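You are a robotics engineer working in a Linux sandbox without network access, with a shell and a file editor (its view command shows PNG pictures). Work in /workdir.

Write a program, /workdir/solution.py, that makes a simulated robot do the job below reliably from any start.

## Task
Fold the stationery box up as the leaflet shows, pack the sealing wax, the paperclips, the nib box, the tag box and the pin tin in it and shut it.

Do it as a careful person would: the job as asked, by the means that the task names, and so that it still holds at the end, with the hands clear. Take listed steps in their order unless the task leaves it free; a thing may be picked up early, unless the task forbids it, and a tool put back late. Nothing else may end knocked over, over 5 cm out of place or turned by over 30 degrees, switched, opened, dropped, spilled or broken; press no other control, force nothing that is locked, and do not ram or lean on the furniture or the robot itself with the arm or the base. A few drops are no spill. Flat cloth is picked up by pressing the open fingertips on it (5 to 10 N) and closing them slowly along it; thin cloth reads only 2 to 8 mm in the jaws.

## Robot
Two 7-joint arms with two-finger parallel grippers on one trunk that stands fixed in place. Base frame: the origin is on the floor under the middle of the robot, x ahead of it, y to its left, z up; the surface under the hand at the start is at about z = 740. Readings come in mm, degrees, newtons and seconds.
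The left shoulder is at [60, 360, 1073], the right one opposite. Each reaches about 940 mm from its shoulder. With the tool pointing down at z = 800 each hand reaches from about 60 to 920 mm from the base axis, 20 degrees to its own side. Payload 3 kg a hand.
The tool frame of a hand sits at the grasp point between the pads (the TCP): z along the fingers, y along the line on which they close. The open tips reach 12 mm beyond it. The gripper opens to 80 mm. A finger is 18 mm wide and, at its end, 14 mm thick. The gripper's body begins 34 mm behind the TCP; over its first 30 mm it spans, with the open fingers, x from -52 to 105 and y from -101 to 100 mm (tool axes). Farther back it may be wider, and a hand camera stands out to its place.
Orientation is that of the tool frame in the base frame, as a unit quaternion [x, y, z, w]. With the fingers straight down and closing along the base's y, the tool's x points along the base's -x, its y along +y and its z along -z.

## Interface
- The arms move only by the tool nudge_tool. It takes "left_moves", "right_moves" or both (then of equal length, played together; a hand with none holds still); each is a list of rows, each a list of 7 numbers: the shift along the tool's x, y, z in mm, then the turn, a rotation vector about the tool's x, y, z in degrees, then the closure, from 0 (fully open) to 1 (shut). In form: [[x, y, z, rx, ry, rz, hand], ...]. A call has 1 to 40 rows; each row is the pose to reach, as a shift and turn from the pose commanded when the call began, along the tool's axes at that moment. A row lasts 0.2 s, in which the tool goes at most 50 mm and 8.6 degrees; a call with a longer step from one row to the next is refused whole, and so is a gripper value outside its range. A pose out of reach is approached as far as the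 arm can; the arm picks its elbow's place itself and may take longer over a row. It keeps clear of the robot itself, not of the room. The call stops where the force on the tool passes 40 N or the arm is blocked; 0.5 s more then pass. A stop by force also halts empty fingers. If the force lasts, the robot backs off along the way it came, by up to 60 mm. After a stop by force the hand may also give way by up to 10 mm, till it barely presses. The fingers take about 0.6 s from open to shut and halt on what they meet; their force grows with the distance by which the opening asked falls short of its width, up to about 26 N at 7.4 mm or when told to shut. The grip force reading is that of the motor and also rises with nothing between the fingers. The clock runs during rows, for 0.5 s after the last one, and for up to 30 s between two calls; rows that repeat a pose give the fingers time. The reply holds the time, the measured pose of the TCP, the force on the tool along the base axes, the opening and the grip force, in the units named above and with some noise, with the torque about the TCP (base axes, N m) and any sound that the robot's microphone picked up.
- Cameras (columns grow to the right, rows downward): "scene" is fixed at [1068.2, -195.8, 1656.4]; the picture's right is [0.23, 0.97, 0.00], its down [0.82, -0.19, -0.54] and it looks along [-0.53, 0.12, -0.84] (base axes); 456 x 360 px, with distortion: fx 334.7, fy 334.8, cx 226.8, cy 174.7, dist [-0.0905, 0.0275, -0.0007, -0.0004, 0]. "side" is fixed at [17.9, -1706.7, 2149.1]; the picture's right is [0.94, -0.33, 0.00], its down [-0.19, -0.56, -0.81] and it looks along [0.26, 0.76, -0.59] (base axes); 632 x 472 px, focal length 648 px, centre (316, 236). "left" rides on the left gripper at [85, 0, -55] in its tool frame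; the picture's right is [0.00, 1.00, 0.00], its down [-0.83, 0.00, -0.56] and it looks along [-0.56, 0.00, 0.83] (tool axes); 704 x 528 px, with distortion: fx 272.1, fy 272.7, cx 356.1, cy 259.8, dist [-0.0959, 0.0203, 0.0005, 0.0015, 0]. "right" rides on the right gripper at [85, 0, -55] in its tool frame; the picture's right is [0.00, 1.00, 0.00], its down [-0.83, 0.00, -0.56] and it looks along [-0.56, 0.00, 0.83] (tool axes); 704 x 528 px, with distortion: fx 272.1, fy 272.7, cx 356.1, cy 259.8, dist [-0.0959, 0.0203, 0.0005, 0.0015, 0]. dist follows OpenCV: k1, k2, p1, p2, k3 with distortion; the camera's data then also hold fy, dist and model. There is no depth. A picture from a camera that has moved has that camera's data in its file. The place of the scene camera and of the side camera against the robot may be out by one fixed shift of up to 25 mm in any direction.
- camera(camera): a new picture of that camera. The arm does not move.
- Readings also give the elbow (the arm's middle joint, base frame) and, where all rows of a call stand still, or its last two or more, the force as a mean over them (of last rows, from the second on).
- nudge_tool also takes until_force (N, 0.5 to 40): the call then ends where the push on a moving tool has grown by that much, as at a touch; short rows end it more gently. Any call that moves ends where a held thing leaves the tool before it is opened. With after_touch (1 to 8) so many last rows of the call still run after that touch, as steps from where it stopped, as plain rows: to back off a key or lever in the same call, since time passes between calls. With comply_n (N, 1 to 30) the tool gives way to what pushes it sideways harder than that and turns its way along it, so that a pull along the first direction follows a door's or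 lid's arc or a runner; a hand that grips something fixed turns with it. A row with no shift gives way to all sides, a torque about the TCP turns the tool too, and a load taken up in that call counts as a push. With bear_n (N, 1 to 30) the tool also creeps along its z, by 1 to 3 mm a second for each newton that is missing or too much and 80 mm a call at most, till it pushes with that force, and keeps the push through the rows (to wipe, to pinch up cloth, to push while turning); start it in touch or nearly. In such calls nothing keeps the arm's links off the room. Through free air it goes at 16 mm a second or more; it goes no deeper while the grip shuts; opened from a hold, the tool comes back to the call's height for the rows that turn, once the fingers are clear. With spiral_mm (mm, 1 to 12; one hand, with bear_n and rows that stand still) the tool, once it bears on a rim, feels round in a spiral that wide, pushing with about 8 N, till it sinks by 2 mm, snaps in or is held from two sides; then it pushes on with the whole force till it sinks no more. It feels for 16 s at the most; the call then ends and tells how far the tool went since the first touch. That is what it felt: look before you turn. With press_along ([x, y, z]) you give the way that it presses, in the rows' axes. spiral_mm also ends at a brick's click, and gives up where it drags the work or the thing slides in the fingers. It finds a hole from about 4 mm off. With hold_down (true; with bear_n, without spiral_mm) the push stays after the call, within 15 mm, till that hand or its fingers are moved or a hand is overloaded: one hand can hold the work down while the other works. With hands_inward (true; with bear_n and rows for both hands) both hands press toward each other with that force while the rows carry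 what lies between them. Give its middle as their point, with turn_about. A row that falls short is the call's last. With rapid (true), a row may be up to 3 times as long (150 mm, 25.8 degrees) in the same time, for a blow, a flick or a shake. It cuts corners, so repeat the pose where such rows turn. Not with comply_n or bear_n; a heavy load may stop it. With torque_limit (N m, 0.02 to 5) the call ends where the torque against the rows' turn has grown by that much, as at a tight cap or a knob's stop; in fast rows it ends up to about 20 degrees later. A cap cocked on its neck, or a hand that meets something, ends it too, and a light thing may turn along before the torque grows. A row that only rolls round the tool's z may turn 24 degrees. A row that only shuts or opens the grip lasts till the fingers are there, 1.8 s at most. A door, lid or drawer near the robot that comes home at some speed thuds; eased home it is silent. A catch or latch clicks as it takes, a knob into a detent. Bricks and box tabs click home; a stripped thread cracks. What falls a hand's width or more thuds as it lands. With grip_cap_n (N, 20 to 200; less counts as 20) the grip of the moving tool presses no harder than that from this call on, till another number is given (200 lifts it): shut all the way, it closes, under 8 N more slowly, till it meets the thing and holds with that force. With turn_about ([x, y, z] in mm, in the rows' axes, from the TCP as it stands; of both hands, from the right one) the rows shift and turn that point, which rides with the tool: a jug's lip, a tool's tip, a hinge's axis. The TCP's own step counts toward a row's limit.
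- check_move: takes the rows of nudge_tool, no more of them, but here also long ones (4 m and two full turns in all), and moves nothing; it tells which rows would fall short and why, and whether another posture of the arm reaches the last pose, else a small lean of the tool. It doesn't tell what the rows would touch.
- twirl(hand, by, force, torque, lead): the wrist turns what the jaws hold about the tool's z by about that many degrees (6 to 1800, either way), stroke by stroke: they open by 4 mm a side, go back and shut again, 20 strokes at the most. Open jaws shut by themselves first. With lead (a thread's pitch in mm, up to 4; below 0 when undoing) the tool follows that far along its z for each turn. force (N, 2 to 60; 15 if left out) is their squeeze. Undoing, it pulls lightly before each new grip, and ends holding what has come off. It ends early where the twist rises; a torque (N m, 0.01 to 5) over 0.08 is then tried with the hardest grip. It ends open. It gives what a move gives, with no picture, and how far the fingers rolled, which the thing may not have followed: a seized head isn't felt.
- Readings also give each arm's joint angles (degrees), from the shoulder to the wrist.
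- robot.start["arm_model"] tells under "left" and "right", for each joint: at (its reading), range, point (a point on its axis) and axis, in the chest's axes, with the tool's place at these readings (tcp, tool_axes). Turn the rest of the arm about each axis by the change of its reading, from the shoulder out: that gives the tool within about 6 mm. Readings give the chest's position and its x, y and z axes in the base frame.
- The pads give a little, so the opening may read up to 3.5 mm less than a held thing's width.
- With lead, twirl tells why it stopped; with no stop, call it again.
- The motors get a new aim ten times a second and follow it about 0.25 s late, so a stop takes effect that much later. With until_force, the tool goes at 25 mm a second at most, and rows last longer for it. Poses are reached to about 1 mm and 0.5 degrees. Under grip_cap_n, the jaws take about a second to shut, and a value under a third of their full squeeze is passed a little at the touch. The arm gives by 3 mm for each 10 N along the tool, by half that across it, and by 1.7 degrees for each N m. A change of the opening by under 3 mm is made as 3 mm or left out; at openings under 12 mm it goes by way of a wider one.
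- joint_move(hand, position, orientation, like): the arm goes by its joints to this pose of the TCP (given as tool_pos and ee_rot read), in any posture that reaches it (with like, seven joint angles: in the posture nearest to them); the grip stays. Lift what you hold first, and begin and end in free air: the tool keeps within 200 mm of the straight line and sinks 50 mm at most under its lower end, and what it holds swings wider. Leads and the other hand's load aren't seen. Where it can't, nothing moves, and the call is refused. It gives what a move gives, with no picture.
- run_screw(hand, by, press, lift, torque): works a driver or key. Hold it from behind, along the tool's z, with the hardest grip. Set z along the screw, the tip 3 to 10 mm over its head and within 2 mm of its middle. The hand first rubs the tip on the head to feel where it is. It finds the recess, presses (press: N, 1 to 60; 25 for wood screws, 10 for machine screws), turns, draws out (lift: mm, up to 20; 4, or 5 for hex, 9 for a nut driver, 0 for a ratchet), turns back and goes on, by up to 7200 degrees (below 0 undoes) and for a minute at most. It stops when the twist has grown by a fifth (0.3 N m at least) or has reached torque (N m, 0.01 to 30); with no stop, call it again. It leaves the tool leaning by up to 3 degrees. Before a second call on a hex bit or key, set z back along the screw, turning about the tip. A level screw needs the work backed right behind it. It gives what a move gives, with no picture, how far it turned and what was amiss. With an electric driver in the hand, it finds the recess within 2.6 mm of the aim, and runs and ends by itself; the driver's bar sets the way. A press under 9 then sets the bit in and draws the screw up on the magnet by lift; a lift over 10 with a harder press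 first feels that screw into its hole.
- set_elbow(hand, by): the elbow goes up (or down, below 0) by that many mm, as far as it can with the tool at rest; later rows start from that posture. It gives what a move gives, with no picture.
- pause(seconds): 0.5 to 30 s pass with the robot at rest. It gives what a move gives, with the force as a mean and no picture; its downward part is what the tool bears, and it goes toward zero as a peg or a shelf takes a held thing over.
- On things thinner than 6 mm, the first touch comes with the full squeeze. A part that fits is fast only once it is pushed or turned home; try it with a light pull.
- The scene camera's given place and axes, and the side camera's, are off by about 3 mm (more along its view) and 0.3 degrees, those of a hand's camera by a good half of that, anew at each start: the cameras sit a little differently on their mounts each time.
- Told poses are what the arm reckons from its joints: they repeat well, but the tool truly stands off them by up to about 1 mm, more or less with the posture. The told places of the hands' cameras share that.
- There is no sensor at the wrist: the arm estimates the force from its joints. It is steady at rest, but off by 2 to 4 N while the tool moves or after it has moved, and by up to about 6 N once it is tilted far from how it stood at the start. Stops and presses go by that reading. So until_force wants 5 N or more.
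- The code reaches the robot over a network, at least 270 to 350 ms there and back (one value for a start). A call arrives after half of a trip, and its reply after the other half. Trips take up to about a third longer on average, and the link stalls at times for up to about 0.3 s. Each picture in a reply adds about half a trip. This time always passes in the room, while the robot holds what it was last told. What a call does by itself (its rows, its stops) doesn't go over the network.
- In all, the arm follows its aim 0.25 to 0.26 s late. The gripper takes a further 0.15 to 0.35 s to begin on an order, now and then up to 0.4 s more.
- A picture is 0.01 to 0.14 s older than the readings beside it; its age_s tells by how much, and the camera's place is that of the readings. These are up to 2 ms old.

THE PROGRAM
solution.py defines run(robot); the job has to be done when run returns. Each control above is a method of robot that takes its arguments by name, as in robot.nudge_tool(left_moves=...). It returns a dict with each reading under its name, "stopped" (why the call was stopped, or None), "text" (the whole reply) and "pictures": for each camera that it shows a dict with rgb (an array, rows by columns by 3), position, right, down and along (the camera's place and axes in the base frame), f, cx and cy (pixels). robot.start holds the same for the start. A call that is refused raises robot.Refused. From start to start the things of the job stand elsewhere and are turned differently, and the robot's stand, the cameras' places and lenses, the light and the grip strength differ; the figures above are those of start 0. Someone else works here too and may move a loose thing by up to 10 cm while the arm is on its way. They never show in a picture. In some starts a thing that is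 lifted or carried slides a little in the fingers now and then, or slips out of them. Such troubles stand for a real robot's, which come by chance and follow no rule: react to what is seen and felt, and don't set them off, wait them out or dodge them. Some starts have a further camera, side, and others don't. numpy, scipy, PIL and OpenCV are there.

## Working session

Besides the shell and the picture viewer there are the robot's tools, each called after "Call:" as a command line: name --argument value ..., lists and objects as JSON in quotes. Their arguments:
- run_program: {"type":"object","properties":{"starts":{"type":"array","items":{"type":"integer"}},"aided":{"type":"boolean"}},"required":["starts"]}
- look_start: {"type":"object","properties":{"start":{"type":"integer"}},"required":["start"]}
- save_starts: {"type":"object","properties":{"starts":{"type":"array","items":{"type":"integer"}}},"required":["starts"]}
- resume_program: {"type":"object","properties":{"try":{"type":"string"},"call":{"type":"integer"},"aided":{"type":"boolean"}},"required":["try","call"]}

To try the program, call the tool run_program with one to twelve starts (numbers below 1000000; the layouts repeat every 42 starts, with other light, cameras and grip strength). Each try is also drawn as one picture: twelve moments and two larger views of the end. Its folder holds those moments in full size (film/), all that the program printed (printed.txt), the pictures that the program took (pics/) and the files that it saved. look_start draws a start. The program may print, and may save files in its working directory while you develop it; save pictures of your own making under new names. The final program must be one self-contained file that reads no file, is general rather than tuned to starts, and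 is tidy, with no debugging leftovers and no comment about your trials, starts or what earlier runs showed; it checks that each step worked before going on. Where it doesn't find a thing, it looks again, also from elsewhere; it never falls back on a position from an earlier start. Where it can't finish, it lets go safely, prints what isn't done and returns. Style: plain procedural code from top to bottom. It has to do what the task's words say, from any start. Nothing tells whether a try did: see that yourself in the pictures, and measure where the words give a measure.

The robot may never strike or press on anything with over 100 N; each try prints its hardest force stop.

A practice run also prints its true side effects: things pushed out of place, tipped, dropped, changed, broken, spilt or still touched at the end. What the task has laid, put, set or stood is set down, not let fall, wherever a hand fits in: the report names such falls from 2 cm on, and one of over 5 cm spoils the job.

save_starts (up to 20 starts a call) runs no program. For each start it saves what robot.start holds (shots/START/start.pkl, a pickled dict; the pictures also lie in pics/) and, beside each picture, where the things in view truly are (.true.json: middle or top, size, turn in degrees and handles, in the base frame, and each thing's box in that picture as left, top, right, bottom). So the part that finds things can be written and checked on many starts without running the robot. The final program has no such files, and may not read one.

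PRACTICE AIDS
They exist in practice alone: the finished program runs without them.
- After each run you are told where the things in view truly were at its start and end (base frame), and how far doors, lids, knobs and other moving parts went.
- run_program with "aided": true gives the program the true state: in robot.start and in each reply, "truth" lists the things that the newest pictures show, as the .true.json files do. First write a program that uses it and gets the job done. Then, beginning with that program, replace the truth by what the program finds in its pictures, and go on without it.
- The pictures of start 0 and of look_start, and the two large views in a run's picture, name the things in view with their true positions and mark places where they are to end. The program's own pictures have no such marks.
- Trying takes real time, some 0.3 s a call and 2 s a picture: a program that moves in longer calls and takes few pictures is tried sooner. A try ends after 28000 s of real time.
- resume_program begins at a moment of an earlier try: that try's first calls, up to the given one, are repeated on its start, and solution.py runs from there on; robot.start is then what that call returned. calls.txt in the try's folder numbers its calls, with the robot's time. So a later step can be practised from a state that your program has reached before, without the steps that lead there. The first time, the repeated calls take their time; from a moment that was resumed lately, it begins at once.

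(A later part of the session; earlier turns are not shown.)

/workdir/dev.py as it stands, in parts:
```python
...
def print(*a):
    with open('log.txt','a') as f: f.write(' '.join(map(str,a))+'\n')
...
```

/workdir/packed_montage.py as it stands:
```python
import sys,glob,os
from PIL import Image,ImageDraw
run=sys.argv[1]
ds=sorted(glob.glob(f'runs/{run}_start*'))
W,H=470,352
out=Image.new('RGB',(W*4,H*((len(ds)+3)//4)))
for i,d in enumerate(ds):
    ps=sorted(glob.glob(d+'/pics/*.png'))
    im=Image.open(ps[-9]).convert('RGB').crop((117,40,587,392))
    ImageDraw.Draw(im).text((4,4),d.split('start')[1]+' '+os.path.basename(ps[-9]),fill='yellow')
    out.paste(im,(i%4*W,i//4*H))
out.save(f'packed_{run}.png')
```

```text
truly, parts that move: stationery box right lid wing turns from 90 (shut) to 0 (open) degrees: 0 at the start, 0 to 161.8 on the way, 95.3 at the end; stationery box right back ear turns from 90 (shut) to 0 (open) degrees: 0 at the start, -41.1 to 149.1 on the way, 88.7 at the end; stationery box inner wall turns from 90 (shut) to 0 (open) degrees: 0 at the start, -0.3 to 109 on the way, 99 at the end; stationery box left front ear turns from 90 (shut) to 0 (open) degrees: -0 at the start, -25.7 to 146.9 on the way, 89.6 at the end; stationery box wall top turns from 90 (shut) to 0 (open) degrees: -0 at the start, -0.1 to 98.2 on the way, 80 at the end; stationery box front wall turns from 90 (shut) to 0 (open) degrees: -0 at the start, -0 to 90.5 on the way, 89.5 at the end; stationery box lid turns from 90 (shut) to 0 (open) degrees: 0 at the start, -0.5 to 92 on the way, 91.9 at the end; stationery box back wall turns from 90 (shut) to 0 (open) degrees: -0 at the start, -1.2 to 90.5 on the way, 87.3 at the end
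The box is folded, packed and shut.

start 469: the program ran to its end; ended at 1369 s after 593 calls; force stops 0; side effects: none; picture: runs/123_start469/film.png
truly, at the start (base frame, mm): stationery box middle [711.0, 138.0, 741.0], turned -6.0 degrees; sealing wax middle [811.0, -219.0, 749.0], turned -163.0 degrees; stationery box inside top [711.0, 140.0, 743.0], turned -6.0 degrees; paperclips middle [651.0, -172.0, 750.0], turned -55.0 degrees; nib box middle [540.0, 619.0, 749.0], turned -79.0 degrees; tag box middle [550.0, 500.0, 749.0], turned 140.0 degrees; pin tin middle [819.0, -109.0, 750.0], turned -7.0 degrees; stationery box inner wall middle [694.0, -21.0, 741.0], turned to 0.0 degrees (shut 90.0, open 0.0); stationery box wall top middle [697.0, 5.0, 741.0], turned to -0.0 degrees (shut 90.0, open 0.0); stationery box left back ear middle [602.0, 255.0, 741.0], turned to 0.0 degrees (shut 90.0, open 0.0); stationery box left lid wing middle [623.0, 358.0, 741.0], turned to 0.0 degrees (shut 90.0, open 0.0); stationery box front wall middle [700.0, 33.0, 741.0], turned to -0.0 degrees (shut 90.0, open 0.0); stationery box left front ear middle [580.0, 44.0, 741.0], turned to -0.0 degrees (shut 90.0, open 0.0); stationery box left side middle [591.0, 150.0, 741.0], turned to 0.0 degrees (shut 90.0, open 0.0); stationery box right front ear middle [820.0, 18.0, 741.0], turned to -0.0 degrees (shut 90.0, open 0.0); stationery box back wall middle [722.0, 243.0, 741.0], turned to -0.0 degrees (shut 90.0, open 0.0)
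truly, at the end (base frame, mm): stationery box middle [632.0, -72.0, 741.0], turned 0.0 degrees; sealing wax middle [594.0, -73.0, 752.0], turned 179.0 degrees; stationery box inside top [632.0, -70.0, 743.0], turned 0.0 degrees; paperclips middle [597.0, -27.0, 753.0], turned 0.0 degrees; nib box middle [594.0, -116.0, 752.0], turned 180.0 degrees; tag box middle [680.0, -81.0, 752.0], turned 180.0 degrees; pin tin middle [674.0, -30.0, 753.0], turned 42.0 degrees; stationery box wall top middle [632.0, -151.0, 790.0], turned to 80.2 degrees (shut 90.0, open 0.0); stationery box left front ear middle [564.0, -151.0, 766.0], turned to 89.6 degrees (shut 90.0, open 0.0); stationery box front wall middle [632.0, -154.0, 766.0], turned to 89.5 degrees (shut 90.0, open 0.0); stationery box inner wall middle [632.0, -147.0, 767.0], turned to 98.8 degrees (shut 90.0, open 0.0); stationery box lid flap middle [632.0, -143.0, 763.0], turned to 86.3 degrees (shut 90.0, open 0.0); stationery box left side middle [535.0, -72.0, 766.0], turned to 89.8 degrees (shut 90.0, open 0.0); stationery box left lid wing middle [541.0, -68.0, 768.0], turned to 94.3 degrees (shut 90.0, open 0.0); stationery box lid middle [632.0, -66.0, 786.0], turned to 93.7 degrees (shut 90.0, open 0.0); stationery box right front ear middle [699.0, -151.0, 766.0], turned to 89.6 degrees (shut 90.0, open 0.0)
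truly, parts that move: stationery box inner wall turns from 90 (shut) to 0 (open) degrees: 0 at the start, 0 to 109.4 on the way, 98.8 at the end; stationery box wall top turns from 90 (shut) to 0 (open) degrees: -0 at the start, -0.1 to 98.5 on the way, 80.2 at the end; stationery box left back ear turns from 90 (shut) to 0 (open) degrees: 0 at the start, -32.2 to 153 on the way, 90.2 at the end; stationery box left lid wing turns from 90 (shut) to 0 (open) degrees: 0 at the start, 0 to 160.3 on the way, 94.3 at the end; stationery box front wall turns from 90 (shut) to 0 (open) degrees: -0 at the start, -0 to 90.5 on the way, 89.5 at the end; stationery box left front ear turns from 90 (shut) to 0 (open) degrees: -0 at the start, -27.5 to 149.2 on the way, 89.6 at the end; stationery box left side turns from 90 (shut) to 0 (open) degrees: 0 at the start, 0 to 147.7 on the way, 89.8 at the end; stationery box right front ear turns from 90 (shut) to 0 (open) degrees: -0 at the start, -37.1 to 148.6 on the way, 89.6 at the end
A step broke off: the pin tin has moved.
A step broke off: stopped in row 12 (right hand): the held thing left the tool; the commanded pose is now the measured one.
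A step broke off: stopped in row 4 (right hand): the held thing left the tool; the commanded pose is now the measured one.
The box is folded, packed and shut.

start 472: the program ran to its end; ended at 1314 s after 567 calls; force stops 0; side effects: none; picture: runs/123_start472/film.png
truly, at the start (base frame, mm): stationery box middle [576.0, 35.0, 741.0], turned -10.0 degrees; sealing wax middle [648.0, -473.0, 749.0], turned -16.0 degrees; stationery box inside top [577.0, 37.0, 743.0], turned -10.0 degrees; paperclips middle [671.0, -295.0, 750.0], turned -76.0 degrees; nib box middle [550.0, 429.0, 749.0], turned 77.0 degrees; tag box middle [752.0, 432.0, 749.0], turned -151.0 degrees; pin tin middle [546.0, -209.0, 750.0], turned -67.0 degrees; stationery box inner wall middle [549.0, -123.0, 741.0], turned to 0.0 degrees (shut 90.0, open 0.0); stationery box wall top middle [554.0, -96.0, 741.0], turned to -0.0 degrees (shut 90.0, open 0.0); stationery box front wall middle [558.0, -69.0, 741.0], turned to -0.0 degrees (shut 90.0, open 0.0); stationery box right front ear middle [677.0, -91.0, 741.0], turned to -0.0 degrees (shut 90.0, open 0.0); stationery box left lid wing middle [503.0, 260.0, 741.0], turned to 0.0 degrees (shut 90.0, open 0.0); stationery box left back ear middle [476.0, 159.0, 741.0], turned to 0.0 degrees (shut 90.0, open 0.0); stationery box left front ear middle [439.0, -50.0, 741.0], turned to -0.0 degrees (shut 90.0, open 0.0); stationery box lid middle [612.0, 238.0, 741.0], turned to 0.0 degrees (shut 90.0, open 0.0); stationery box back wall middle [594.0, 139.0, 741.0], turned to -0.0 degrees (shut 90.0, open 0.0)
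truly, at the end (base frame, mm): stationery box middle [577.0, -73.0, 741.0], turned -4.0 degrees; sealing wax middle [539.0, -70.0, 752.0], turned -4.0 degrees; stationery box inside top [577.0, -71.0, 743.0], turned -4.0 degrees; paperclips middle [545.0, -26.0, 753.0], turned -3.0 degrees; nib box middle [538.0, -113.0, 752.0], turned -4.0 degrees; tag box middle [624.0, -84.0, 752.0], turned 176.0 degrees; pin tin middle [623.0, -34.0, 753.0], turned -21.0 degrees; stationery box wall top middle [572.0, -151.0, 790.0], turned to 80.0 degrees (shut 90.0, open 0.0); stationery box lid flap middle [573.0, -143.0, 772.0], turned to 87.7 degrees (shut 90.0, open 0.0); stationery box front wall middle [572.0, -154.0, 766.0], turned to 89.5 degrees (shut 90.0, open 0.0); stationery box inner wall middle [573.0, -147.0, 767.0], turned to 99.0 degrees (shut 90.0, open 0.0); stationery box left front ear middle [505.0, -147.0, 766.0], turned to 89.6 degrees (shut 90.0, open 0.0); stationery box right front ear middle [640.0, -155.0, 766.0], turned to 89.6 degrees (shut 90.0, open 0.0); stationery box lid middle [578.0, -66.0, 791.0], turned to 91.8 degrees (shut 90.0, open 0.0); stationery box left lid wing middle [487.0, -63.0, 772.0], turned to 93.1 degrees (shut 90.0, open 0.0); stationery box left side middle [481.0, -67.0, 766.0], turned to 89.8 degrees (shut 90.0, open 0.0)
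truly, parts that move: stationery box inner wall turns from 90 (shut) to 0 (open) degrees: 0 at the start, -0.4 to 109.7 on the way, 99 at the end; stationery box wall top turns from 90 (shut) to 0 (open) degrees: -0 at the start, -0.1 to 98.5 on the way, 80 at the end; stationery box front wall turns from 90 (shut) to 0 (open) degrees: -0 at the start, -0 to 90.6 on the way, 89.5 at the end; stationery box right front ear turns from 90 (shut) to 0 (open) degrees: -0 at the start, -42.7 to 148.6 on the way, 89.6 at the end; stationery box left lid wing turns from 90 (shut) to 0 (open) degrees: 0 at the start, 0 to 158.3 on the way, 93.1 at the end; stationery box left back ear turns from 90 (shut) to 0 (open) degrees: 0 at the start, -27.9 to 154 on the way, 91.1 at the end; stationery box left front ear turns from 90 (shut) to 0 (open) degrees: -0 at the start, -23.3 to 149 on the way, 89.6 at the end; stationery box lid turns from 90 (shut) to 0 (open) degrees: 0 at the start, -0.4 to 92 on the way, 91.8 at the end
A step broke off: stopped in row 4 (right hand): the held thing left the tool; the commanded pose is now the measured one.
The box is folded, packed and shut.

start 474: the program ran to its end; ended at 1227 s after 516 calls; force stops 0; side effects: none; picture: runs/123_start474/film.png
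truly, at the start (base frame, mm): stationery box middle [602.0, -35.0, 741.0], turned 25.0 degrees; sealing wax middle [653.0, -352.0, 749.0], turned -84.0 degrees; stationery box inside top [601.0, -34.0, 743.0], turned 25.0 degrees; paperclips middle [451.0, -242.0, 750.0], turned -28.0 degrees; nib box middle [741.0, 333.0, 749.0], turned -87.0 degrees; tag box middle [657.0, 363.0, 749.0], turned 70.0 degrees; pin tin middle [465.0, -340.0, 750.0], turned 112.0 degrees; stationery box left front ear middle [539.0, -184.0, 741.0], turned to -0.0 degrees (shut 90.0, open 0.0); stationery box lid flap middle [472.0, 238.0, 741.0], turned to 0.0 degrees (shut 90.0, open 0.0); stationery box lid middle [513.0, 151.0, 741.0], turned to -0.0 degrees (shut 90.0, open 0.0); stationery box left lid wing middle [412.0, 107.0, 741.0], turned to 0.0 degrees (shut 90.0, open 0.0); stationery box right lid wing middle [612.0, 201.0, 741.0], turned to 0.0 degrees (shut 90.0, open 0.0); stationery box inner wall middle [670.0, -180.0, 741.0], turned to -0.0 degrees (shut 90.0, open 0.0); stationery box wall top middle [659.0, -156.0, 741.0], turned to -0.0 degrees (shut 90.0, open 0.0); stationery box front wall middle [647.0, -131.0, 741.0], turned to -0.0 degrees (shut 90.0, open 0.0); stationery box left side middle [492.0, -87.0, 741.0], turned to 0.0 degrees (shut 90.0, open 0.0)
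truly, at the end (base frame, mm): stationery box middle [576.0, -72.0, 741.0], turned -3.0 degrees; sealing wax middle [539.0, -69.0, 752.0], turned 177.0 degrees; stationery box inside top [576.0, -70.0, 743.0], turned -3.0 degrees; paperclips middle [545.0, -24.0, 753.0], turned -3.0 degrees; nib box middle [537.0, -112.0, 752.0], turned 177.0 degrees; tag box middle [624.0, -83.0, 752.0], turned 178.0 degrees; pin tin middle [622.0, -32.0, 753.0], turned 149.0 degrees; stationery box wall top middle [572.0, -150.0, 790.0], turned to 80.3 degrees (shut 90.0, open 0.0); stationery box front wall middle [572.0, -153.0, 766.0], turned to 89.5 degrees (shut 90.0, open 0.0); stationery box inner wall middle [572.0, -146.0, 767.0], turned to 98.7 degrees (shut 90.0, open 0.0); stationery box lid flap middle [572.0, -142.0, 769.0], turned to 86.7 degrees (shut 90.0, open 0.0); stationery box left front ear middle [504.0, -146.0, 766.0], turned to 89.6 degrees (shut 90.0, open 0.0); stationery box right front ear middle [639.0, -154.0, 766.0], turned to 89.6 degrees (shut 90.0, open 0.0); stationery box lid middle [576.0, -65.0, 789.0], turned to 93.0 degrees (shut 90.0, open 0.0); stationery box left lid wing middle [486.0, -63.0, 770.0], turned to 94.0 degrees (shut 90.0, open 0.0); stationery box left side middle [480.0, -66.0, 766.0], turned to 89.7 degrees (shut 90.0, open 0.0)
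truly, parts that move: stationery box left front ear turns from 90 (shut) to 0 (open) degrees: -0 at the start, -26 to 148.8 on the way, 89.6 at the end; stationery box lid flap turns from 90 (shut) to 0 (open) degrees: 0 at the start, 0 to 136.3 on the way, 86.7 at the end; stationery box lid turns from 90 (shut) to 0 (open) degrees: -0 at the start, -0.5 to 93 on the way, 93 at the end; stationery box left lid wing turns from 90 (shut) to 0 (open) degrees: 0 at the start, 0 to 159.8 on the way, 94 at the end; stationery box right lid wing turns from 90 (shut) to 0 (open) degrees: 0 at the start, 0 to 158.6 on the way, 93.3 at the end; stationery box inner wall turns from 90 (shut) to 0 (open) degrees: -0 at the start, -0 to 110.7 on the way, 98.7 at the end; stationery box wall top turns from 90 (shut) to 0 (open) degrees: -0 at the start, -0.1 to 98.4 on the way, 80.3 at the end; stationery box front wall turns from 90 (shut) to 0 (open) degrees: -0 at the start, -0 to 90.5 on the way, 89.5 at the end
The box is folded, packed and shut.

start 478: the program ran to its end; ended at 1706 s after 794 calls; force stops 1, the hardest at 45 N; side effects: none; picture: runs/123_start478/film.png
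truly, at the start (base frame, mm): stationery box middle [671.0, 15.0, 741.0], turned 34.0 degrees; sealing wax middle [604.0, -257.0, 749.0], turned -28.0 degrees; stationery box inside top [670.0, 17.0, 743.0], turned 34.0 degrees; paperclips middle [765.0, -216.0, 750.0], turned -136.0 degrees; nib box middle [553.0, 460.0, 749.0], turned -23.0 degrees; tag box middle [812.0, 426.0, 749.0], turned 121.0 degrees; pin tin middle [573.0, -407.0, 750.0], turned -109.0 degrees; stationery box lid middle [557.0, 187.0, 741.0], turned to 0.0 degrees (shut 90.0, open 0.0); stationery box right lid wing middle [647.0, 251.0, 741.0], turned to 0.0 degrees (shut 90.0, open 0.0); stationery box back wall middle [612.0, 103.0, 741.0], turned to -0.0 degrees (shut 90.0, open 0.0); stationery box lid flap middle [503.0, 267.0, 741.0], turned to 0.0 degrees (shut 90.0, open 0.0); stationery box left lid wing middle [463.0, 129.0, 741.0], turned to 0.0 degrees (shut 90.0, open 0.0); stationery box right back ear middle [713.0, 170.0, 741.0], turned to 0.0 degrees (shut 90.0, open 0.0); stationery box left back ear middle [512.0, 36.0, 741.0], turned to 0.0 degrees (shut 90.0, open 0.0); stationery box right side middle [771.0, 82.0, 741.0], turned to 0.0 degrees (shut 90.0, open 0.0); stationery box left front ear middle [630.0, -141.0, 741.0], turned to -0.0 degrees (shut 90.0, open 0.0)
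truly, at the end (base frame, mm): stationery box middle [621.0, -14.0, 741.0], turned 0.0 degrees; sealing wax middle [584.0, -14.0, 752.0], turned 0.0 degrees; stationery box inside top [621.0, -12.0, 743.0], turned 0.0 degrees; paperclips middle [587.0, 32.0, 753.0], turned 0.0 degrees; tag box middle [669.0, -23.0, 752.0], turned 180.0 degrees; pin tin middle [665.0, 28.0, 753.0], turned -68.0 degrees; stationery box wall top middle [621.0, -92.0, 790.0], turned to 79.8 degrees (shut 90.0, open 0.0); stationery box left front ear middle [553.0, -92.0, 766.0], turned to 89.6 degrees (shut 90.0, open 0.0); stationery box lid flap middle [621.0, -84.0, 773.0], turned to 88.0 degrees (shut 90.0, open 0.0); stationery box front wall middle [621.0, -95.0, 766.0], turned to 89.5 degrees (shut 90.0, open 0.0); stationery box inner wall middle [621.0, -88.0, 767.0], turned to 99.2 degrees (shut 90.0, open 0.0); stationery box left back ear middle [552.0, 65.0, 766.0], turned to 89.4 degrees (shut 90.0, open 0.0); stationery box back wall middle [621.0, 69.0, 766.0], turned to 87.3 degrees (shut 90.0, open 0.0); stationery box right front ear middle [688.0, -92.0, 766.0], turned to 89.6 degrees (shut 90.0, open 0.0); stationery box lid middle [621.0, -6.0, 791.0], turned to 91.4 degrees (shut 90.0, open 0.0); stationery box left lid wing middle [530.0, -10.0, 773.0], turned to 93.0 degrees (shut 90.0, open 0.0)
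truly, parts that move: stationery box lid turns from 90 (shut) to 0 (open) degrees: 0 at the start, -0.5 to 92 on the way, 91.4 at the end; stationery box right lid wing turns from 90 (shut) to 0 (open) degrees: 0 at the start, 0 to 157.4 on the way, 92.6 at the end; stationery box back wall turns from 90 (shut) to 0 (open) degrees: -0 at the start, -0.1 to 90.5 on the way, 87.3 at the end; stationery box lid flap turns from 90 (shut) to 0 (open) degrees: 0 at the start, 0 to 136.9 on the way, 88 at the end; stationery box left lid wing turns from 90 (shut) to 0 (open) degrees: 0 at the start, 0 to 158.1 on the way, 93 at the end; stationery box right back ear turns from 90 (shut) to 0 (open) degrees: 0 at the start, -30.9 to 151 on the way, 89.5 at the end; stationery box left back ear turns from 90 (shut) to 0 (open) degrees: 0 at the start, -30.1 to 151.7 on the way, 89.4 at the end; stationery box right side turns from 90 (shut) to 0 (open) degrees: 0 at the start, 0 to 147.5 on the way, 88.8 at the end
A step broke off: stopped in row 20 (right hand): the force on the tool passed its limit at 45 N (the readings are from after the stop); the commanded pose is now the measured one.
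The box is folded, packed and shut.

start 481: the program ran to its end; ended at 1249 s after 528 calls; force stops 0; side effects: none; picture: runs/123_start481/film.png
truly, at the start (base frame, mm): stationery box middle [538.0, 103.0, 741.0], turned -148.0 degrees; sealing wax middle [459.0, -236.0, 749.0], turned 155.0 degrees; stationery box inside top [539.0, 102.0, 743.0], turned -148.0 degrees; paperclips middle [653.0, -477.0, 750.0], turned -116.0 degrees; nib box middle [564.0, 382.0, 749.0], turned -99.0 degrees; tag box middle [438.0, 386.0, 749.0], turned -154.0 degrees; pin tin middle [454.0, -364.0, 750.0], turned 80.0 degrees; stationery box right lid wing middle [556.0, -133.0, 741.0], turned to 0.0 degrees (shut 90.0, open 0.0); stationery box right back ear middle [493.0, -50.0, 741.0], turned to 0.0 degrees (shut 90.0, open 0.0); stationery box left front ear middle [583.0, 259.0, 741.0], turned to -0.0 degrees (shut 90.0, open 0.0); stationery box left side middle [641.0, 168.0, 741.0], turned to 0.0 degrees (shut 90.0, open 0.0); stationery box front wall middle [482.0, 193.0, 741.0], turned to -0.0 degrees (shut 90.0, open 0.0); stationery box wall top middle [468.0, 216.0, 741.0], turned to -0.0 degrees (shut 90.0, open 0.0); stationery box inner wall middle [453.0, 239.0, 741.0], turned to 0.0 degrees (shut 90.0, open 0.0); stationery box lid flap middle [699.0, -152.0, 741.0], turned to 0.0 degrees (shut 90.0, open 0.0); stationery box lid middle [648.0, -71.0, 741.0], turned to 0.0 degrees (shut 90.0, open 0.0)
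truly, at the end (base frame, mm): stationery box middle [576.0, 71.0, 741.0], turned -178.0 degrees; sealing wax middle [539.0, 66.0, 752.0], turned -177.0 degrees; stationery box inside top [577.0, 70.0, 743.0], turned -178.0 degrees; paperclips middle [540.0, 110.0, 753.0], turned 2.0 degrees; nib box middle [544.0, 24.0, 752.0], turned -178.0 degrees; tag box middle [624.0, 63.0, 752.0], turned -177.0 degrees; pin tin middle [618.0, 111.0, 753.0], turned 122.0 degrees; stationery box wall top middle [573.0, 150.0, 790.0], turned to 80.0 degrees (shut 90.0, open 0.0); stationery box lid flap middle [574.0, 141.0, 771.0], turned to 87.3 degrees (shut 90.0, open 0.0); stationery box front wall middle [573.0, 153.0, 766.0], turned to 89.5 degrees (shut 90.0, open 0.0); stationery box inner wall middle [573.0, 146.0, 767.0], turned to 99.0 degrees (shut 90.0, open 0.0); stationery box right front ear middle [506.0, 147.0, 766.0], turned to 89.6 degrees (shut 90.0, open 0.0); stationery box left front ear middle [641.0, 152.0, 766.0], turned to 89.6 degrees (shut 90.0, open 0.0); stationery box lid middle [577.0, 64.0, 790.0], turned to 92.3 degrees (shut 90.0, open 0.0); stationery box right lid wing middle [486.0, 64.0, 771.0], turned to 92.5 degrees (shut 90.0, open 0.0); stationery box right side middle [480.0, 67.0, 766.0], turned to 90.0 degrees (shut 90.0, open 0.0)
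truly, parts that move: stationery box right lid wing turns from 90 (shut) to 0 (open) degrees: 0 at the start, 0 to 157.3 on the way, 92.5 at the end; stationery box right back ear turns from 90 (shut) to 0 (open) degrees: 0 at the start, -33.3 to 152.2 on the way, 90 at the end; stationery box left front ear turns from 90 (shut) to 0 (open) degrees: -0 at the start, -39.4 to 148.9 on the way, 89.6 at the end; stationery box left side turns from 90 (shut) to 0 (open) degrees: 0 at the start, 0 to 149.6 on the way, 88.8 at the end; stationery box front wall turns from 90 (shut) to 0 (open) degrees: -0 at the start, -0 to 90.5 on the way, 89.5 at the end; stationery box wall top turns from 90 (shut) to 0 (open) degrees: -0 at the start, -0.1 to 97.6 on the way, 80 at the end; stationery box inner wall turns from 90 (shut) to 0 (open) degrees: 0 at the start, 0 to 109.5 on the way, 99 at the end; stationery box lid flap turns from 90 (shut) to 0 (open) degrees: 0 at the start, 0 to 134.4 on the way, 87.3 at the end
The box is folded, packed and shut.

start 485: the program ran to its end; ended at 1276 s after 560 calls; force stops 0; side effects: none; picture: runs/123_start485/film.png
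truly, at the start (base frame, mm): stationery box middle [579.0, 39.0, 741.0], turned 52.0 degrees; sealing wax middle [591.0, -209.0, 749.0], turned -142.0 degrees; stationery box inside top [577.0, 40.0, 743.0], turned 52.0 degrees; paperclips middle [744.0, -204.0, 750.0], turned 159.0 degrees; nib box middle [425.0, 371.0, 749.0], turned -15.0 degrees; tag box middle [655.0, 451.0, 749.0], turned -156.0 degrees; pin tin middle [784.0, -289.0, 750.0], turned -58.0 degrees; stationery box right back ear middle [570.0, 199.0, 741.0], turned to 0.0 degrees (shut 90.0, open 0.0); stationery box right lid wing middle [482.0, 255.0, 741.0], turned to 0.0 degrees (shut 90.0, open 0.0); stationery box right side middle [653.0, 134.0, 741.0], turned to 0.0 degrees (shut 90.0, open 0.0); stationery box back wall middle [495.0, 104.0, 741.0], turned to -0.0 degrees (shut 90.0, open 0.0); stationery box left front ear middle [589.0, -122.0, 741.0], turned to -0.0 degrees (shut 90.0, open 0.0); stationery box lid middle [416.0, 166.0, 741.0], turned to -0.0 degrees (shut 90.0, open 0.0); stationery box inner wall middle [705.0, -59.0, 741.0], turned to -0.0 degrees (shut 90.0, open 0.0); stationery box lid flap middle [341.0, 225.0, 741.0], turned to 0.0 degrees (shut 90.0, open 0.0); stationery box wall top middle [684.0, -43.0, 741.0], turned to -0.0 degrees (shut 90.0, open 0.0)
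truly, at the end (base frame, mm): stationery box middle [590.0, -75.0, 741.0], turned 0.0 degrees; sealing wax middle [551.0, -74.0, 752.0], turned -180.0 degrees; stationery box inside top [590.0, -73.0, 743.0], turned 0.0 degrees; paperclips middle [555.0, -29.0, 753.0], turned -180.0 degrees; nib box middle [553.0, -116.0, 752.0], turned 0.0 degrees; pin tin middle [634.0, -32.0, 753.0], turned -18.0 degrees; stationery box wall top middle [591.0, -153.0, 790.0], turned to 79.8 degrees (shut 90.0, open 0.0); stationery box lid flap middle [591.0, -145.0, 775.0], turned to 88.5 degrees (shut 90.0, open 0.0); stationery box left front ear middle [524.0, -153.0, 765.0], turned to 89.6 degrees (shut 90.0, open 0.0); stationery box front wall middle [591.0, -156.0, 766.0], turned to 89.5 degrees (shut 90.0, open 0.0); stationery box inner wall middle [591.0, -149.0, 767.0], turned to 99.2 degrees (shut 90.0, open 0.0); stationery box lid middle [590.0, -67.0, 792.0], turned to 90.7 degrees (shut 90.0, open 0.0); stationery box right front ear middle [659.0, -152.0, 766.0], turned to 89.6 degrees (shut 90.0, open 0.0); stationery box left lid wing middle [500.0, -72.0, 774.0], turned to 93.7 degrees (shut 90.0, open 0.0); stationery box left side middle [494.0, -75.0, 766.0], turned to 90.2 degrees (shut 90.0, open 0.0); stationery box right lid wing middle [681.0, -70.0, 774.0], turned to 93.5 degrees (shut 90.0, open 0.0)
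truly, parts that move: stationery box right back ear turns from 90 (shut) to 0 (open) degrees: 0 at the start, -39.3 to 145.4 on the way, 85.2 at the end; stationery box right lid wing turns from 90 (shut) to 0 (open) degrees: 0 at the start, 0 to 159 on the way, 93.5 at the end; stationery box right side turns from 90 (shut) to 0 (open) degrees: 0 at the start, 0 to 149.5 on the way, 88.8 at the end; stationery box back wall turns from 90 (shut) to 0 (open) degrees: -0 at the start, -0.4 to 90.6 on the way, 87.2 at the end; stationery box left front ear turns from 90 (shut) to 0 (open) degrees: -0 at the start, -23.9 to 145.2 on the way, 89.6 at the end; stationery box lid turns from 90 (shut) to 0 (open) degrees: -0 at the start, -0.5 to 91.9 on the way, 90.7 at the end; stationery box inner wall turns from 90 (shut) to 0 (open) degrees: -0 at the start, -0.3 to 110.7 on the way, 99.2 at the end; stationery box lid flap turns from 90 (shut) to 0 (open) degrees: 0 at the start, 0 to 135.7 on the way, 88.5 at the end
The box is folded, packed and shut.

start 489: the program ran to its end; ended at 1426 s after 606 calls; force stops 0; side effects: none; picture: runs/123_start489/film.png
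truly, at the start (base frame, mm): stationery box middle [626.0, 100.0, 741.0], turned 15.0 degrees; sealing wax middle [694.0, -182.0, 749.0], turned -9.0 degrees; stationery box inside top [626.0, 102.0, 743.0], turned 15.0 degrees; paperclips middle [813.0, -211.0, 750.0], turned 41.0 degrees; nib box middle [529.0, 474.0, 749.0], turned 44.0 degrees; tag box middle [802.0, 449.0, 749.0], turned -159.0 degrees; pin tin middle [640.0, -337.0, 750.0], turned -80.0 degrees; stationery box left lid wing middle [466.0, 274.0, 741.0], turned to 0.0 degrees (shut 90.0, open 0.0); stationery box lid middle [573.0, 299.0, 741.0], turned to 0.0 degrees (shut 90.0, open 0.0); stationery box lid flap middle [548.0, 392.0, 741.0], turned to 0.0 degrees (shut 90.0, open 0.0); stationery box left back ear middle [483.0, 171.0, 741.0], turned to 0.0 degrees (shut 90.0, open 0.0); stationery box back wall middle [599.0, 202.0, 741.0], turned to -0.0 degrees (shut 90.0, open 0.0); stationery box inner wall middle [668.0, -54.0, 741.0], turned to 0.0 degrees (shut 90.0, open 0.0); stationery box right lid wing middle [679.0, 331.0, 741.0], turned to 0.0 degrees (shut 90.0, open 0.0); stationery box wall top middle [661.0, -29.0, 741.0], turned to -0.0 degrees (shut 90.0, open 0.0); stationery box front wall middle [654.0, -2.0, 741.0], turned to -0.0 degrees (shut 90.0, open 0.0)
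truly, at the end (base frame, mm): stationery box middle [617.0, -71.0, 741.0], turned 8.0 degrees; sealing wax middle [580.0, -77.0, 752.0], turned 8.0 degrees; stationery box inside top [617.0, -69.0, 743.0], turned 8.0 degrees; nib box middle [588.0, -118.0, 752.0], turned 8.0 degrees; tag box middle [666.0, -73.0, 752.0], turned -172.0 degrees; pin tin middle [652.0, -24.0, 753.0], turned -32.0 degrees; stationery box wall top middle [629.0, -149.0, 790.0], turned to 80.0 degrees (shut 90.0, open 0.0); stationery box left front ear middle [562.0, -158.0, 765.0], turned to 89.6 degrees (shut 90.0, open 0.0); stationery box lid flap middle [627.0, -140.0, 772.0], turned to 87.7 degrees (shut 90.0, open 0.0); stationery box front wall middle [629.0, -152.0, 766.0], turned to 89.5 degrees (shut 90.0, open 0.0); stationery box inner wall middle [628.0, -145.0, 767.0], turned to 99.0 degrees (shut 90.0, open 0.0); stationery box left lid wing middle [527.0, -80.0, 772.0], turned to 94.0 degrees (shut 90.0, open 0.0); stationery box left side middle [522.0, -85.0, 766.0], turned to 90.1 degrees (shut 90.0, open 0.0); stationery box lid middle [616.0, -64.0, 791.0], turned to 91.8 degrees (shut 90.0, open 0.0); stationery box left back ear middle [537.0, -3.0, 765.0], turned to 89.4 degrees (shut 90.0, open 0.0); stationery box back wall middle [605.0, 11.0, 766.0], turned to 87.3 degrees (shut 90.0, open 0.0)
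truly, parts that move: stationery box left lid wing turns from 90 (shut) to 0 (open) degrees: 0 at the start, 0 to 159.5 on the way, 94 at the end; stationery box lid turns from 90 (shut) to 0 (open) degrees: 0 at the start, -0.5 to 91.9 on the way, 91.8 at the end; stationery box lid flap turns from 90 (shut) to 0 (open) degrees: 0 at the start, 0 to 135.4 on the way, 87.7 at the end; stationery box left back ear turns from 90 (shut) to 0 (open) degrees: 0 at the start, -30.1 to 151.5 on the way, 89.4 at the end; stationery box back wall turns from 90 (shut) to 0 (open) degrees: -0 at the start, -0.3 to 90.6 on the way, 87.3 at the end; stationery box inner wall turns from 90 (shut) to 0 (open) degrees: 0 at the start, -0.4 to 111.5 on the way, 99 at the end; stationery box right lid wing turns from 90 (shut) to 0 (open) degrees: 0 at the start, 0 to 158 on the way, 93 at the end; stationery box wall top turns from 90 (shut) to 0 (open) degrees: -0 at the start, -0.1 to 98.4 on the way, 80 at the end
A step broke off: the pin tin has moved.
A step broke off: the tag box has moved.
The box is folded, packed and shut.

start 495: the program ran to its end; ended at 1297 s after 552 calls; force stops 0; side effects: none; picture: runs/123_start495/film.png
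truly, at the start (base frame, mm): stationery box middle [603.0, -66.0, 741.0], turned 19.0 degrees; sealing wax middle [758.0, -380.0, 749.0], turned -82.0 degrees; stationery box inside top [602.0, -64.0, 743.0], turned 19.0 degrees; paperclips middle [649.0, -345.0, 750.0], turned -101.0 degrees; nib box middle [726.0, 255.0, 749.0], turned -147.0 degrees; tag box middle [548.0, 380.0, 749.0], turned -8.0 degrees; pin tin middle [540.0, -301.0, 750.0], turned -167.0 degrees; stationery box left front ear middle [525.0, -207.0, 741.0], turned to -0.0 degrees (shut 90.0, open 0.0); stationery box inner wall middle [656.0, -217.0, 741.0], turned to 0.0 degrees (shut 90.0, open 0.0); stationery box wall top middle [647.0, -191.0, 741.0], turned to -0.0 degrees (shut 90.0, open 0.0); stationery box front wall middle [638.0, -166.0, 741.0], turned to -0.0 degrees (shut 90.0, open 0.0); stationery box left side middle [489.0, -106.0, 741.0], turned to 0.0 degrees (shut 90.0, open 0.0); stationery box lid middle [535.0, 129.0, 741.0], turned to 0.0 degrees (shut 90.0, open 0.0); stationery box lid flap middle [503.0, 220.0, 741.0], turned to 0.0 degrees (shut 90.0, open 0.0); stationery box left lid wing middle [430.0, 95.0, 741.0], turned to 0.0 degrees (shut 90.0, open 0.0); stationery box right lid wing middle [638.0, 168.0, 741.0], turned to 0.0 degrees (shut 90.0, open 0.0)
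truly, at the end (base frame, mm): stationery box middle [567.0, -74.0, 741.0], turned 1.0 degrees; sealing wax middle [529.0, -76.0, 752.0], turned -179.0 degrees; paperclips middle [532.0, -29.0, 753.0], turned 1.0 degrees; nib box middle [531.0, -115.0, 752.0], turned -179.0 degrees; pin tin middle [609.0, -30.0, 753.0], turned -115.0 degrees; stationery box wall top middle [568.0, -153.0, 790.0], turned to 80.9 degrees (shut 90.0, open 0.0); stationery box lid flap middle [568.0, -144.0, 774.0], turned to 88.1 degrees (shut 90.0, open 0.0); stationery box front wall middle [568.0, -156.0, 766.0], turned to 89.5 degrees (shut 90.0, open 0.0); stationery box inner wall middle [568.0, -149.0, 767.0], turned to 98.2 degrees (shut 90.0, open 0.0); stationery box left front ear middle [501.0, -154.0, 766.0], turned to 89.6 degrees (shut 90.0, open 0.0); stationery box right front ear middle [636.0, -151.0, 766.0], turned to 89.6 degrees (shut 90.0, open 0.0); stationery box lid middle [567.0, -67.0, 791.0], turned to 91.3 degrees (shut 90.0, open 0.0); stationery box left lid wing middle [476.0, -72.0, 773.0], turned to 92.6 degrees (shut 90.0, open 0.0); stationery box left side middle [470.0, -76.0, 766.0], turned to 90.0 degrees (shut 90.0, open 0.0); stationery box right lid wing middle [658.0, -69.0, 773.0], turned to 92.6 degrees (shut 90.0, open 0.0); stationery box right side middle [663.0, -72.0, 766.0], turned to 89.8 degrees (shut 90.0, open 0.0)
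truly, parts that move: stationery box left front ear turns from 90 (shut) to 0 (open) degrees: -0 at the start, -26.6 to 150.1 on the way, 89.6 at the end; stationery box inner wall turns from 90 (shut) to 0 (open) degrees: 0 at the start, -1.5 to 108.9 on the way, 98.2 at the end; stationery box wall top turns from 90 (shut) to 0 (open) degrees: -0 at the start, -0.1 to 98.2 on the way, 80.9 at the end; stationery box front wall turns from 90 (shut) to 0 (open) degrees: -0 at the start, -0 to 90.5 on the way, 89.5 at the end; stationery box left side turns from 90 (shut) to 0 (open) degrees: 0 at the start, 0 to 147.6 on the way, 90 at the end; stationery box lid turns from 90 (shut) to 0 (open) degrees: 0 at the start, -0.5 to 92 on the way, 91.3 at the end; stationery box lid flap turns from 90 (shut) to 0 (open) degrees: 0 at the start, 0 to 136.6 on the way, 88.1 at the end; stationery box left lid wing turns from 90 (shut) to 0 (open) degrees: 0 at the start, 0 to 157.3 on the way, 92.6 at the end
The box is folded, packed and shut.

start 499: the program ran to its end; ended at 1188 s after 497 calls; force stops 0; side effects: none; picture: runs/123_start499/film.png
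truly, at the start (base frame, mm): stationery box middle [561.0, -123.0, 741.0], turned -26.0 degrees; sealing wax middle [688.0, -367.0, 749.0], turned 177.0 degrees; stationery box inside top [562.0, -121.0, 743.0], turned -26.0 degrees; paperclips middle [410.0, -337.0, 750.0], turned -85.0 degrees; nib box middle [494.0, 419.0, 749.0], turned 42.0 degrees; tag box middle [557.0, 291.0, 749.0], turned 175.0 degrees; pin tin middle [471.0, -436.0, 750.0], turned -160.0 degrees; stationery box left lid wing middle [555.0, 114.0, 741.0], turned to 0.0 degrees (shut 90.0, open 0.0); stationery box right front ear middle [621.0, -273.0, 741.0], turned to -0.0 degrees (shut 90.0, open 0.0); stationery box inner wall middle [490.0, -266.0, 741.0], turned to 0.0 degrees (shut 90.0, open 0.0); stationery box wall top middle [502.0, -242.0, 741.0], turned to -0.0 degrees (shut 90.0, open 0.0); stationery box front wall middle [514.0, -218.0, 741.0], turned to -0.0 degrees (shut 90.0, open 0.0); stationery box left back ear middle [500.0, 25.0, 741.0], turned to 0.0 degrees (shut 90.0, open 0.0); stationery box lid flap middle [695.0, 148.0, 741.0], turned to 0.0 degrees (shut 90.0, open 0.0); stationery box lid middle [652.0, 62.0, 741.0], turned to 0.0 degrees (shut 90.0, open 0.0); stationery box right side middle [669.0, -176.0, 741.0], turned to 0.0 degrees (shut 90.0, open 0.0)
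truly, at the end (base frame, mm): stationery box middle [581.0, -69.0, 741.0], turned -1.0 degrees; sealing wax middle [543.0, -69.0, 752.0], turned 178.0 degrees; stationery box inside top [581.0, -67.0, 743.0], turned -1.0 degrees; paperclips middle [548.0, -23.0, 753.0], turned -1.0 degrees; nib box middle [544.0, -113.0, 752.0], turned -2.0 degrees; tag box middle [628.0, -80.0, 752.0], turned 178.0 degrees; pin tin middle [625.0, -30.0, 753.0], turned -112.0 degrees; stationery box wall top middle [580.0, -148.0, 790.0], turned to 79.9 degrees (shut 90.0, open 0.0); stationery box front wall middle [579.0, -151.0, 766.0], turned to 89.5 degrees (shut 90.0, open 0.0); stationery box left front ear middle [512.0, -146.0, 766.0], turned to 89.6 degrees (shut 90.0, open 0.0); stationery box inner wall middle [580.0, -144.0, 767.0], turned to 99.1 degrees (shut 90.0, open 0.0); stationery box lid flap middle [580.0, -140.0, 763.0], turned to 85.7 degrees (shut 90.0, open 0.0); stationery box right front ear middle [647.0, -149.0, 766.0], turned to 89.6 degrees (shut 90.0, open 0.0); stationery box lid middle [581.0, -63.0, 786.0], turned to 94.2 degrees (shut 90.0, open 0.0); stationery box left lid wing middle [491.0, -63.0, 768.0], turned to 94.5 degrees (shut 90.0, open 0.0); stationery box left side middle [485.0, -67.0, 766.0], turned to 90.0 degrees (shut 90.0, open 0.0)
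truly, parts that move: stationery box left lid wing turns from 90 (shut) to 0 (open) degrees: 0 at the start, 0 to 160.5 on the way, 94.5 at the end; stationery box right front ear turns from 90 (shut) to 0 (open) degrees: -0 at the start, -35.2 to 148.5 on the way, 89.6 at the end; stationery box inner wall turns from 90 (shut) to 0 (open) degrees: 0 at the start, 0 to 111 on the way, 99.1 at the end; stationery box wall top turns from 90 (shut) to 0 (open) degrees: -0 at the start, -0.1 to 97.7 on the way, 79.9 at the end; stationery box front wall turns from 90 (shut) to 0 (open) degrees: -0 at the start, -0 to 90.5 on the way, 89.5 at the end; stationery box left back ear turns from 90 (shut) to 0 (open) degrees: 0 at the start, -32.3 to 155.1 on the way, 91.6 at the end; stationery box lid flap turns from 90 (shut) to 0 (open) degrees: 0 at the start, 0 to 133.9 on the way, 85.7 at the end; stationery box lid turns from 90 (shut) to 0 (open) degrees: 0 at the start, -0.5 to 94.2 on the way, 94.2 at the end
The box is folded, packed and shut.
```

```bash
cd /workdir && cp -r src src_123; python packed_montage.py 123; python - <<'E'
from PIL import Image, ImageDraw
import glob
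ds=sorted(glob.glob('runs/123_start*'))
out=Image.new('RGB',(400*4,300*3))
for i,d in enumerate(ds):
    ps=sorted(glob.glob(d+'/pics/*.png'))
    im=Image.open(ps[-2] if d[-3:] in('464','481') else ps[-1]).convert('RGB')
    im=im.crop((0,100,400,400)) if d[-3:] in('464','481') else im.crop((304,100,704,400))
    ImageDraw.Draw(im).text((4,4),d[-3:],fill='yellow'); out.paste(im,(i%4*400,i//4*300))
out.save('shut_123.png')
L=[l.split() for l in open('runs/123_start478/calls.txt')]
print([(b[0],b[1],round(float(b[1])-float(a[1]),1)) for a,b in zip(L,L[1:]) if b[3]=='pause'])
E
```

```text
[('206', '374.6', 6.3), ('241', '448.8', 6.4), ('286', '547.3', 6.3), ('290', '565.0', 6.3), ('304', '602.6', 6.3), ('308', '620.3', 6.3), ('349', '714.0', 1.9), ('389', '807.9', 2.8), ('450', '936.5', 6.3), ('454', '951.8', 6.4), ('508', '1079.1', 11.8), ('542', '1150.6', 6.3), ('577', '1224.7', 6.4), ('612', '1297.7', 6.3), ('788', '1692.6', 6.3), ('792', '1704.8', 3.8)]
```

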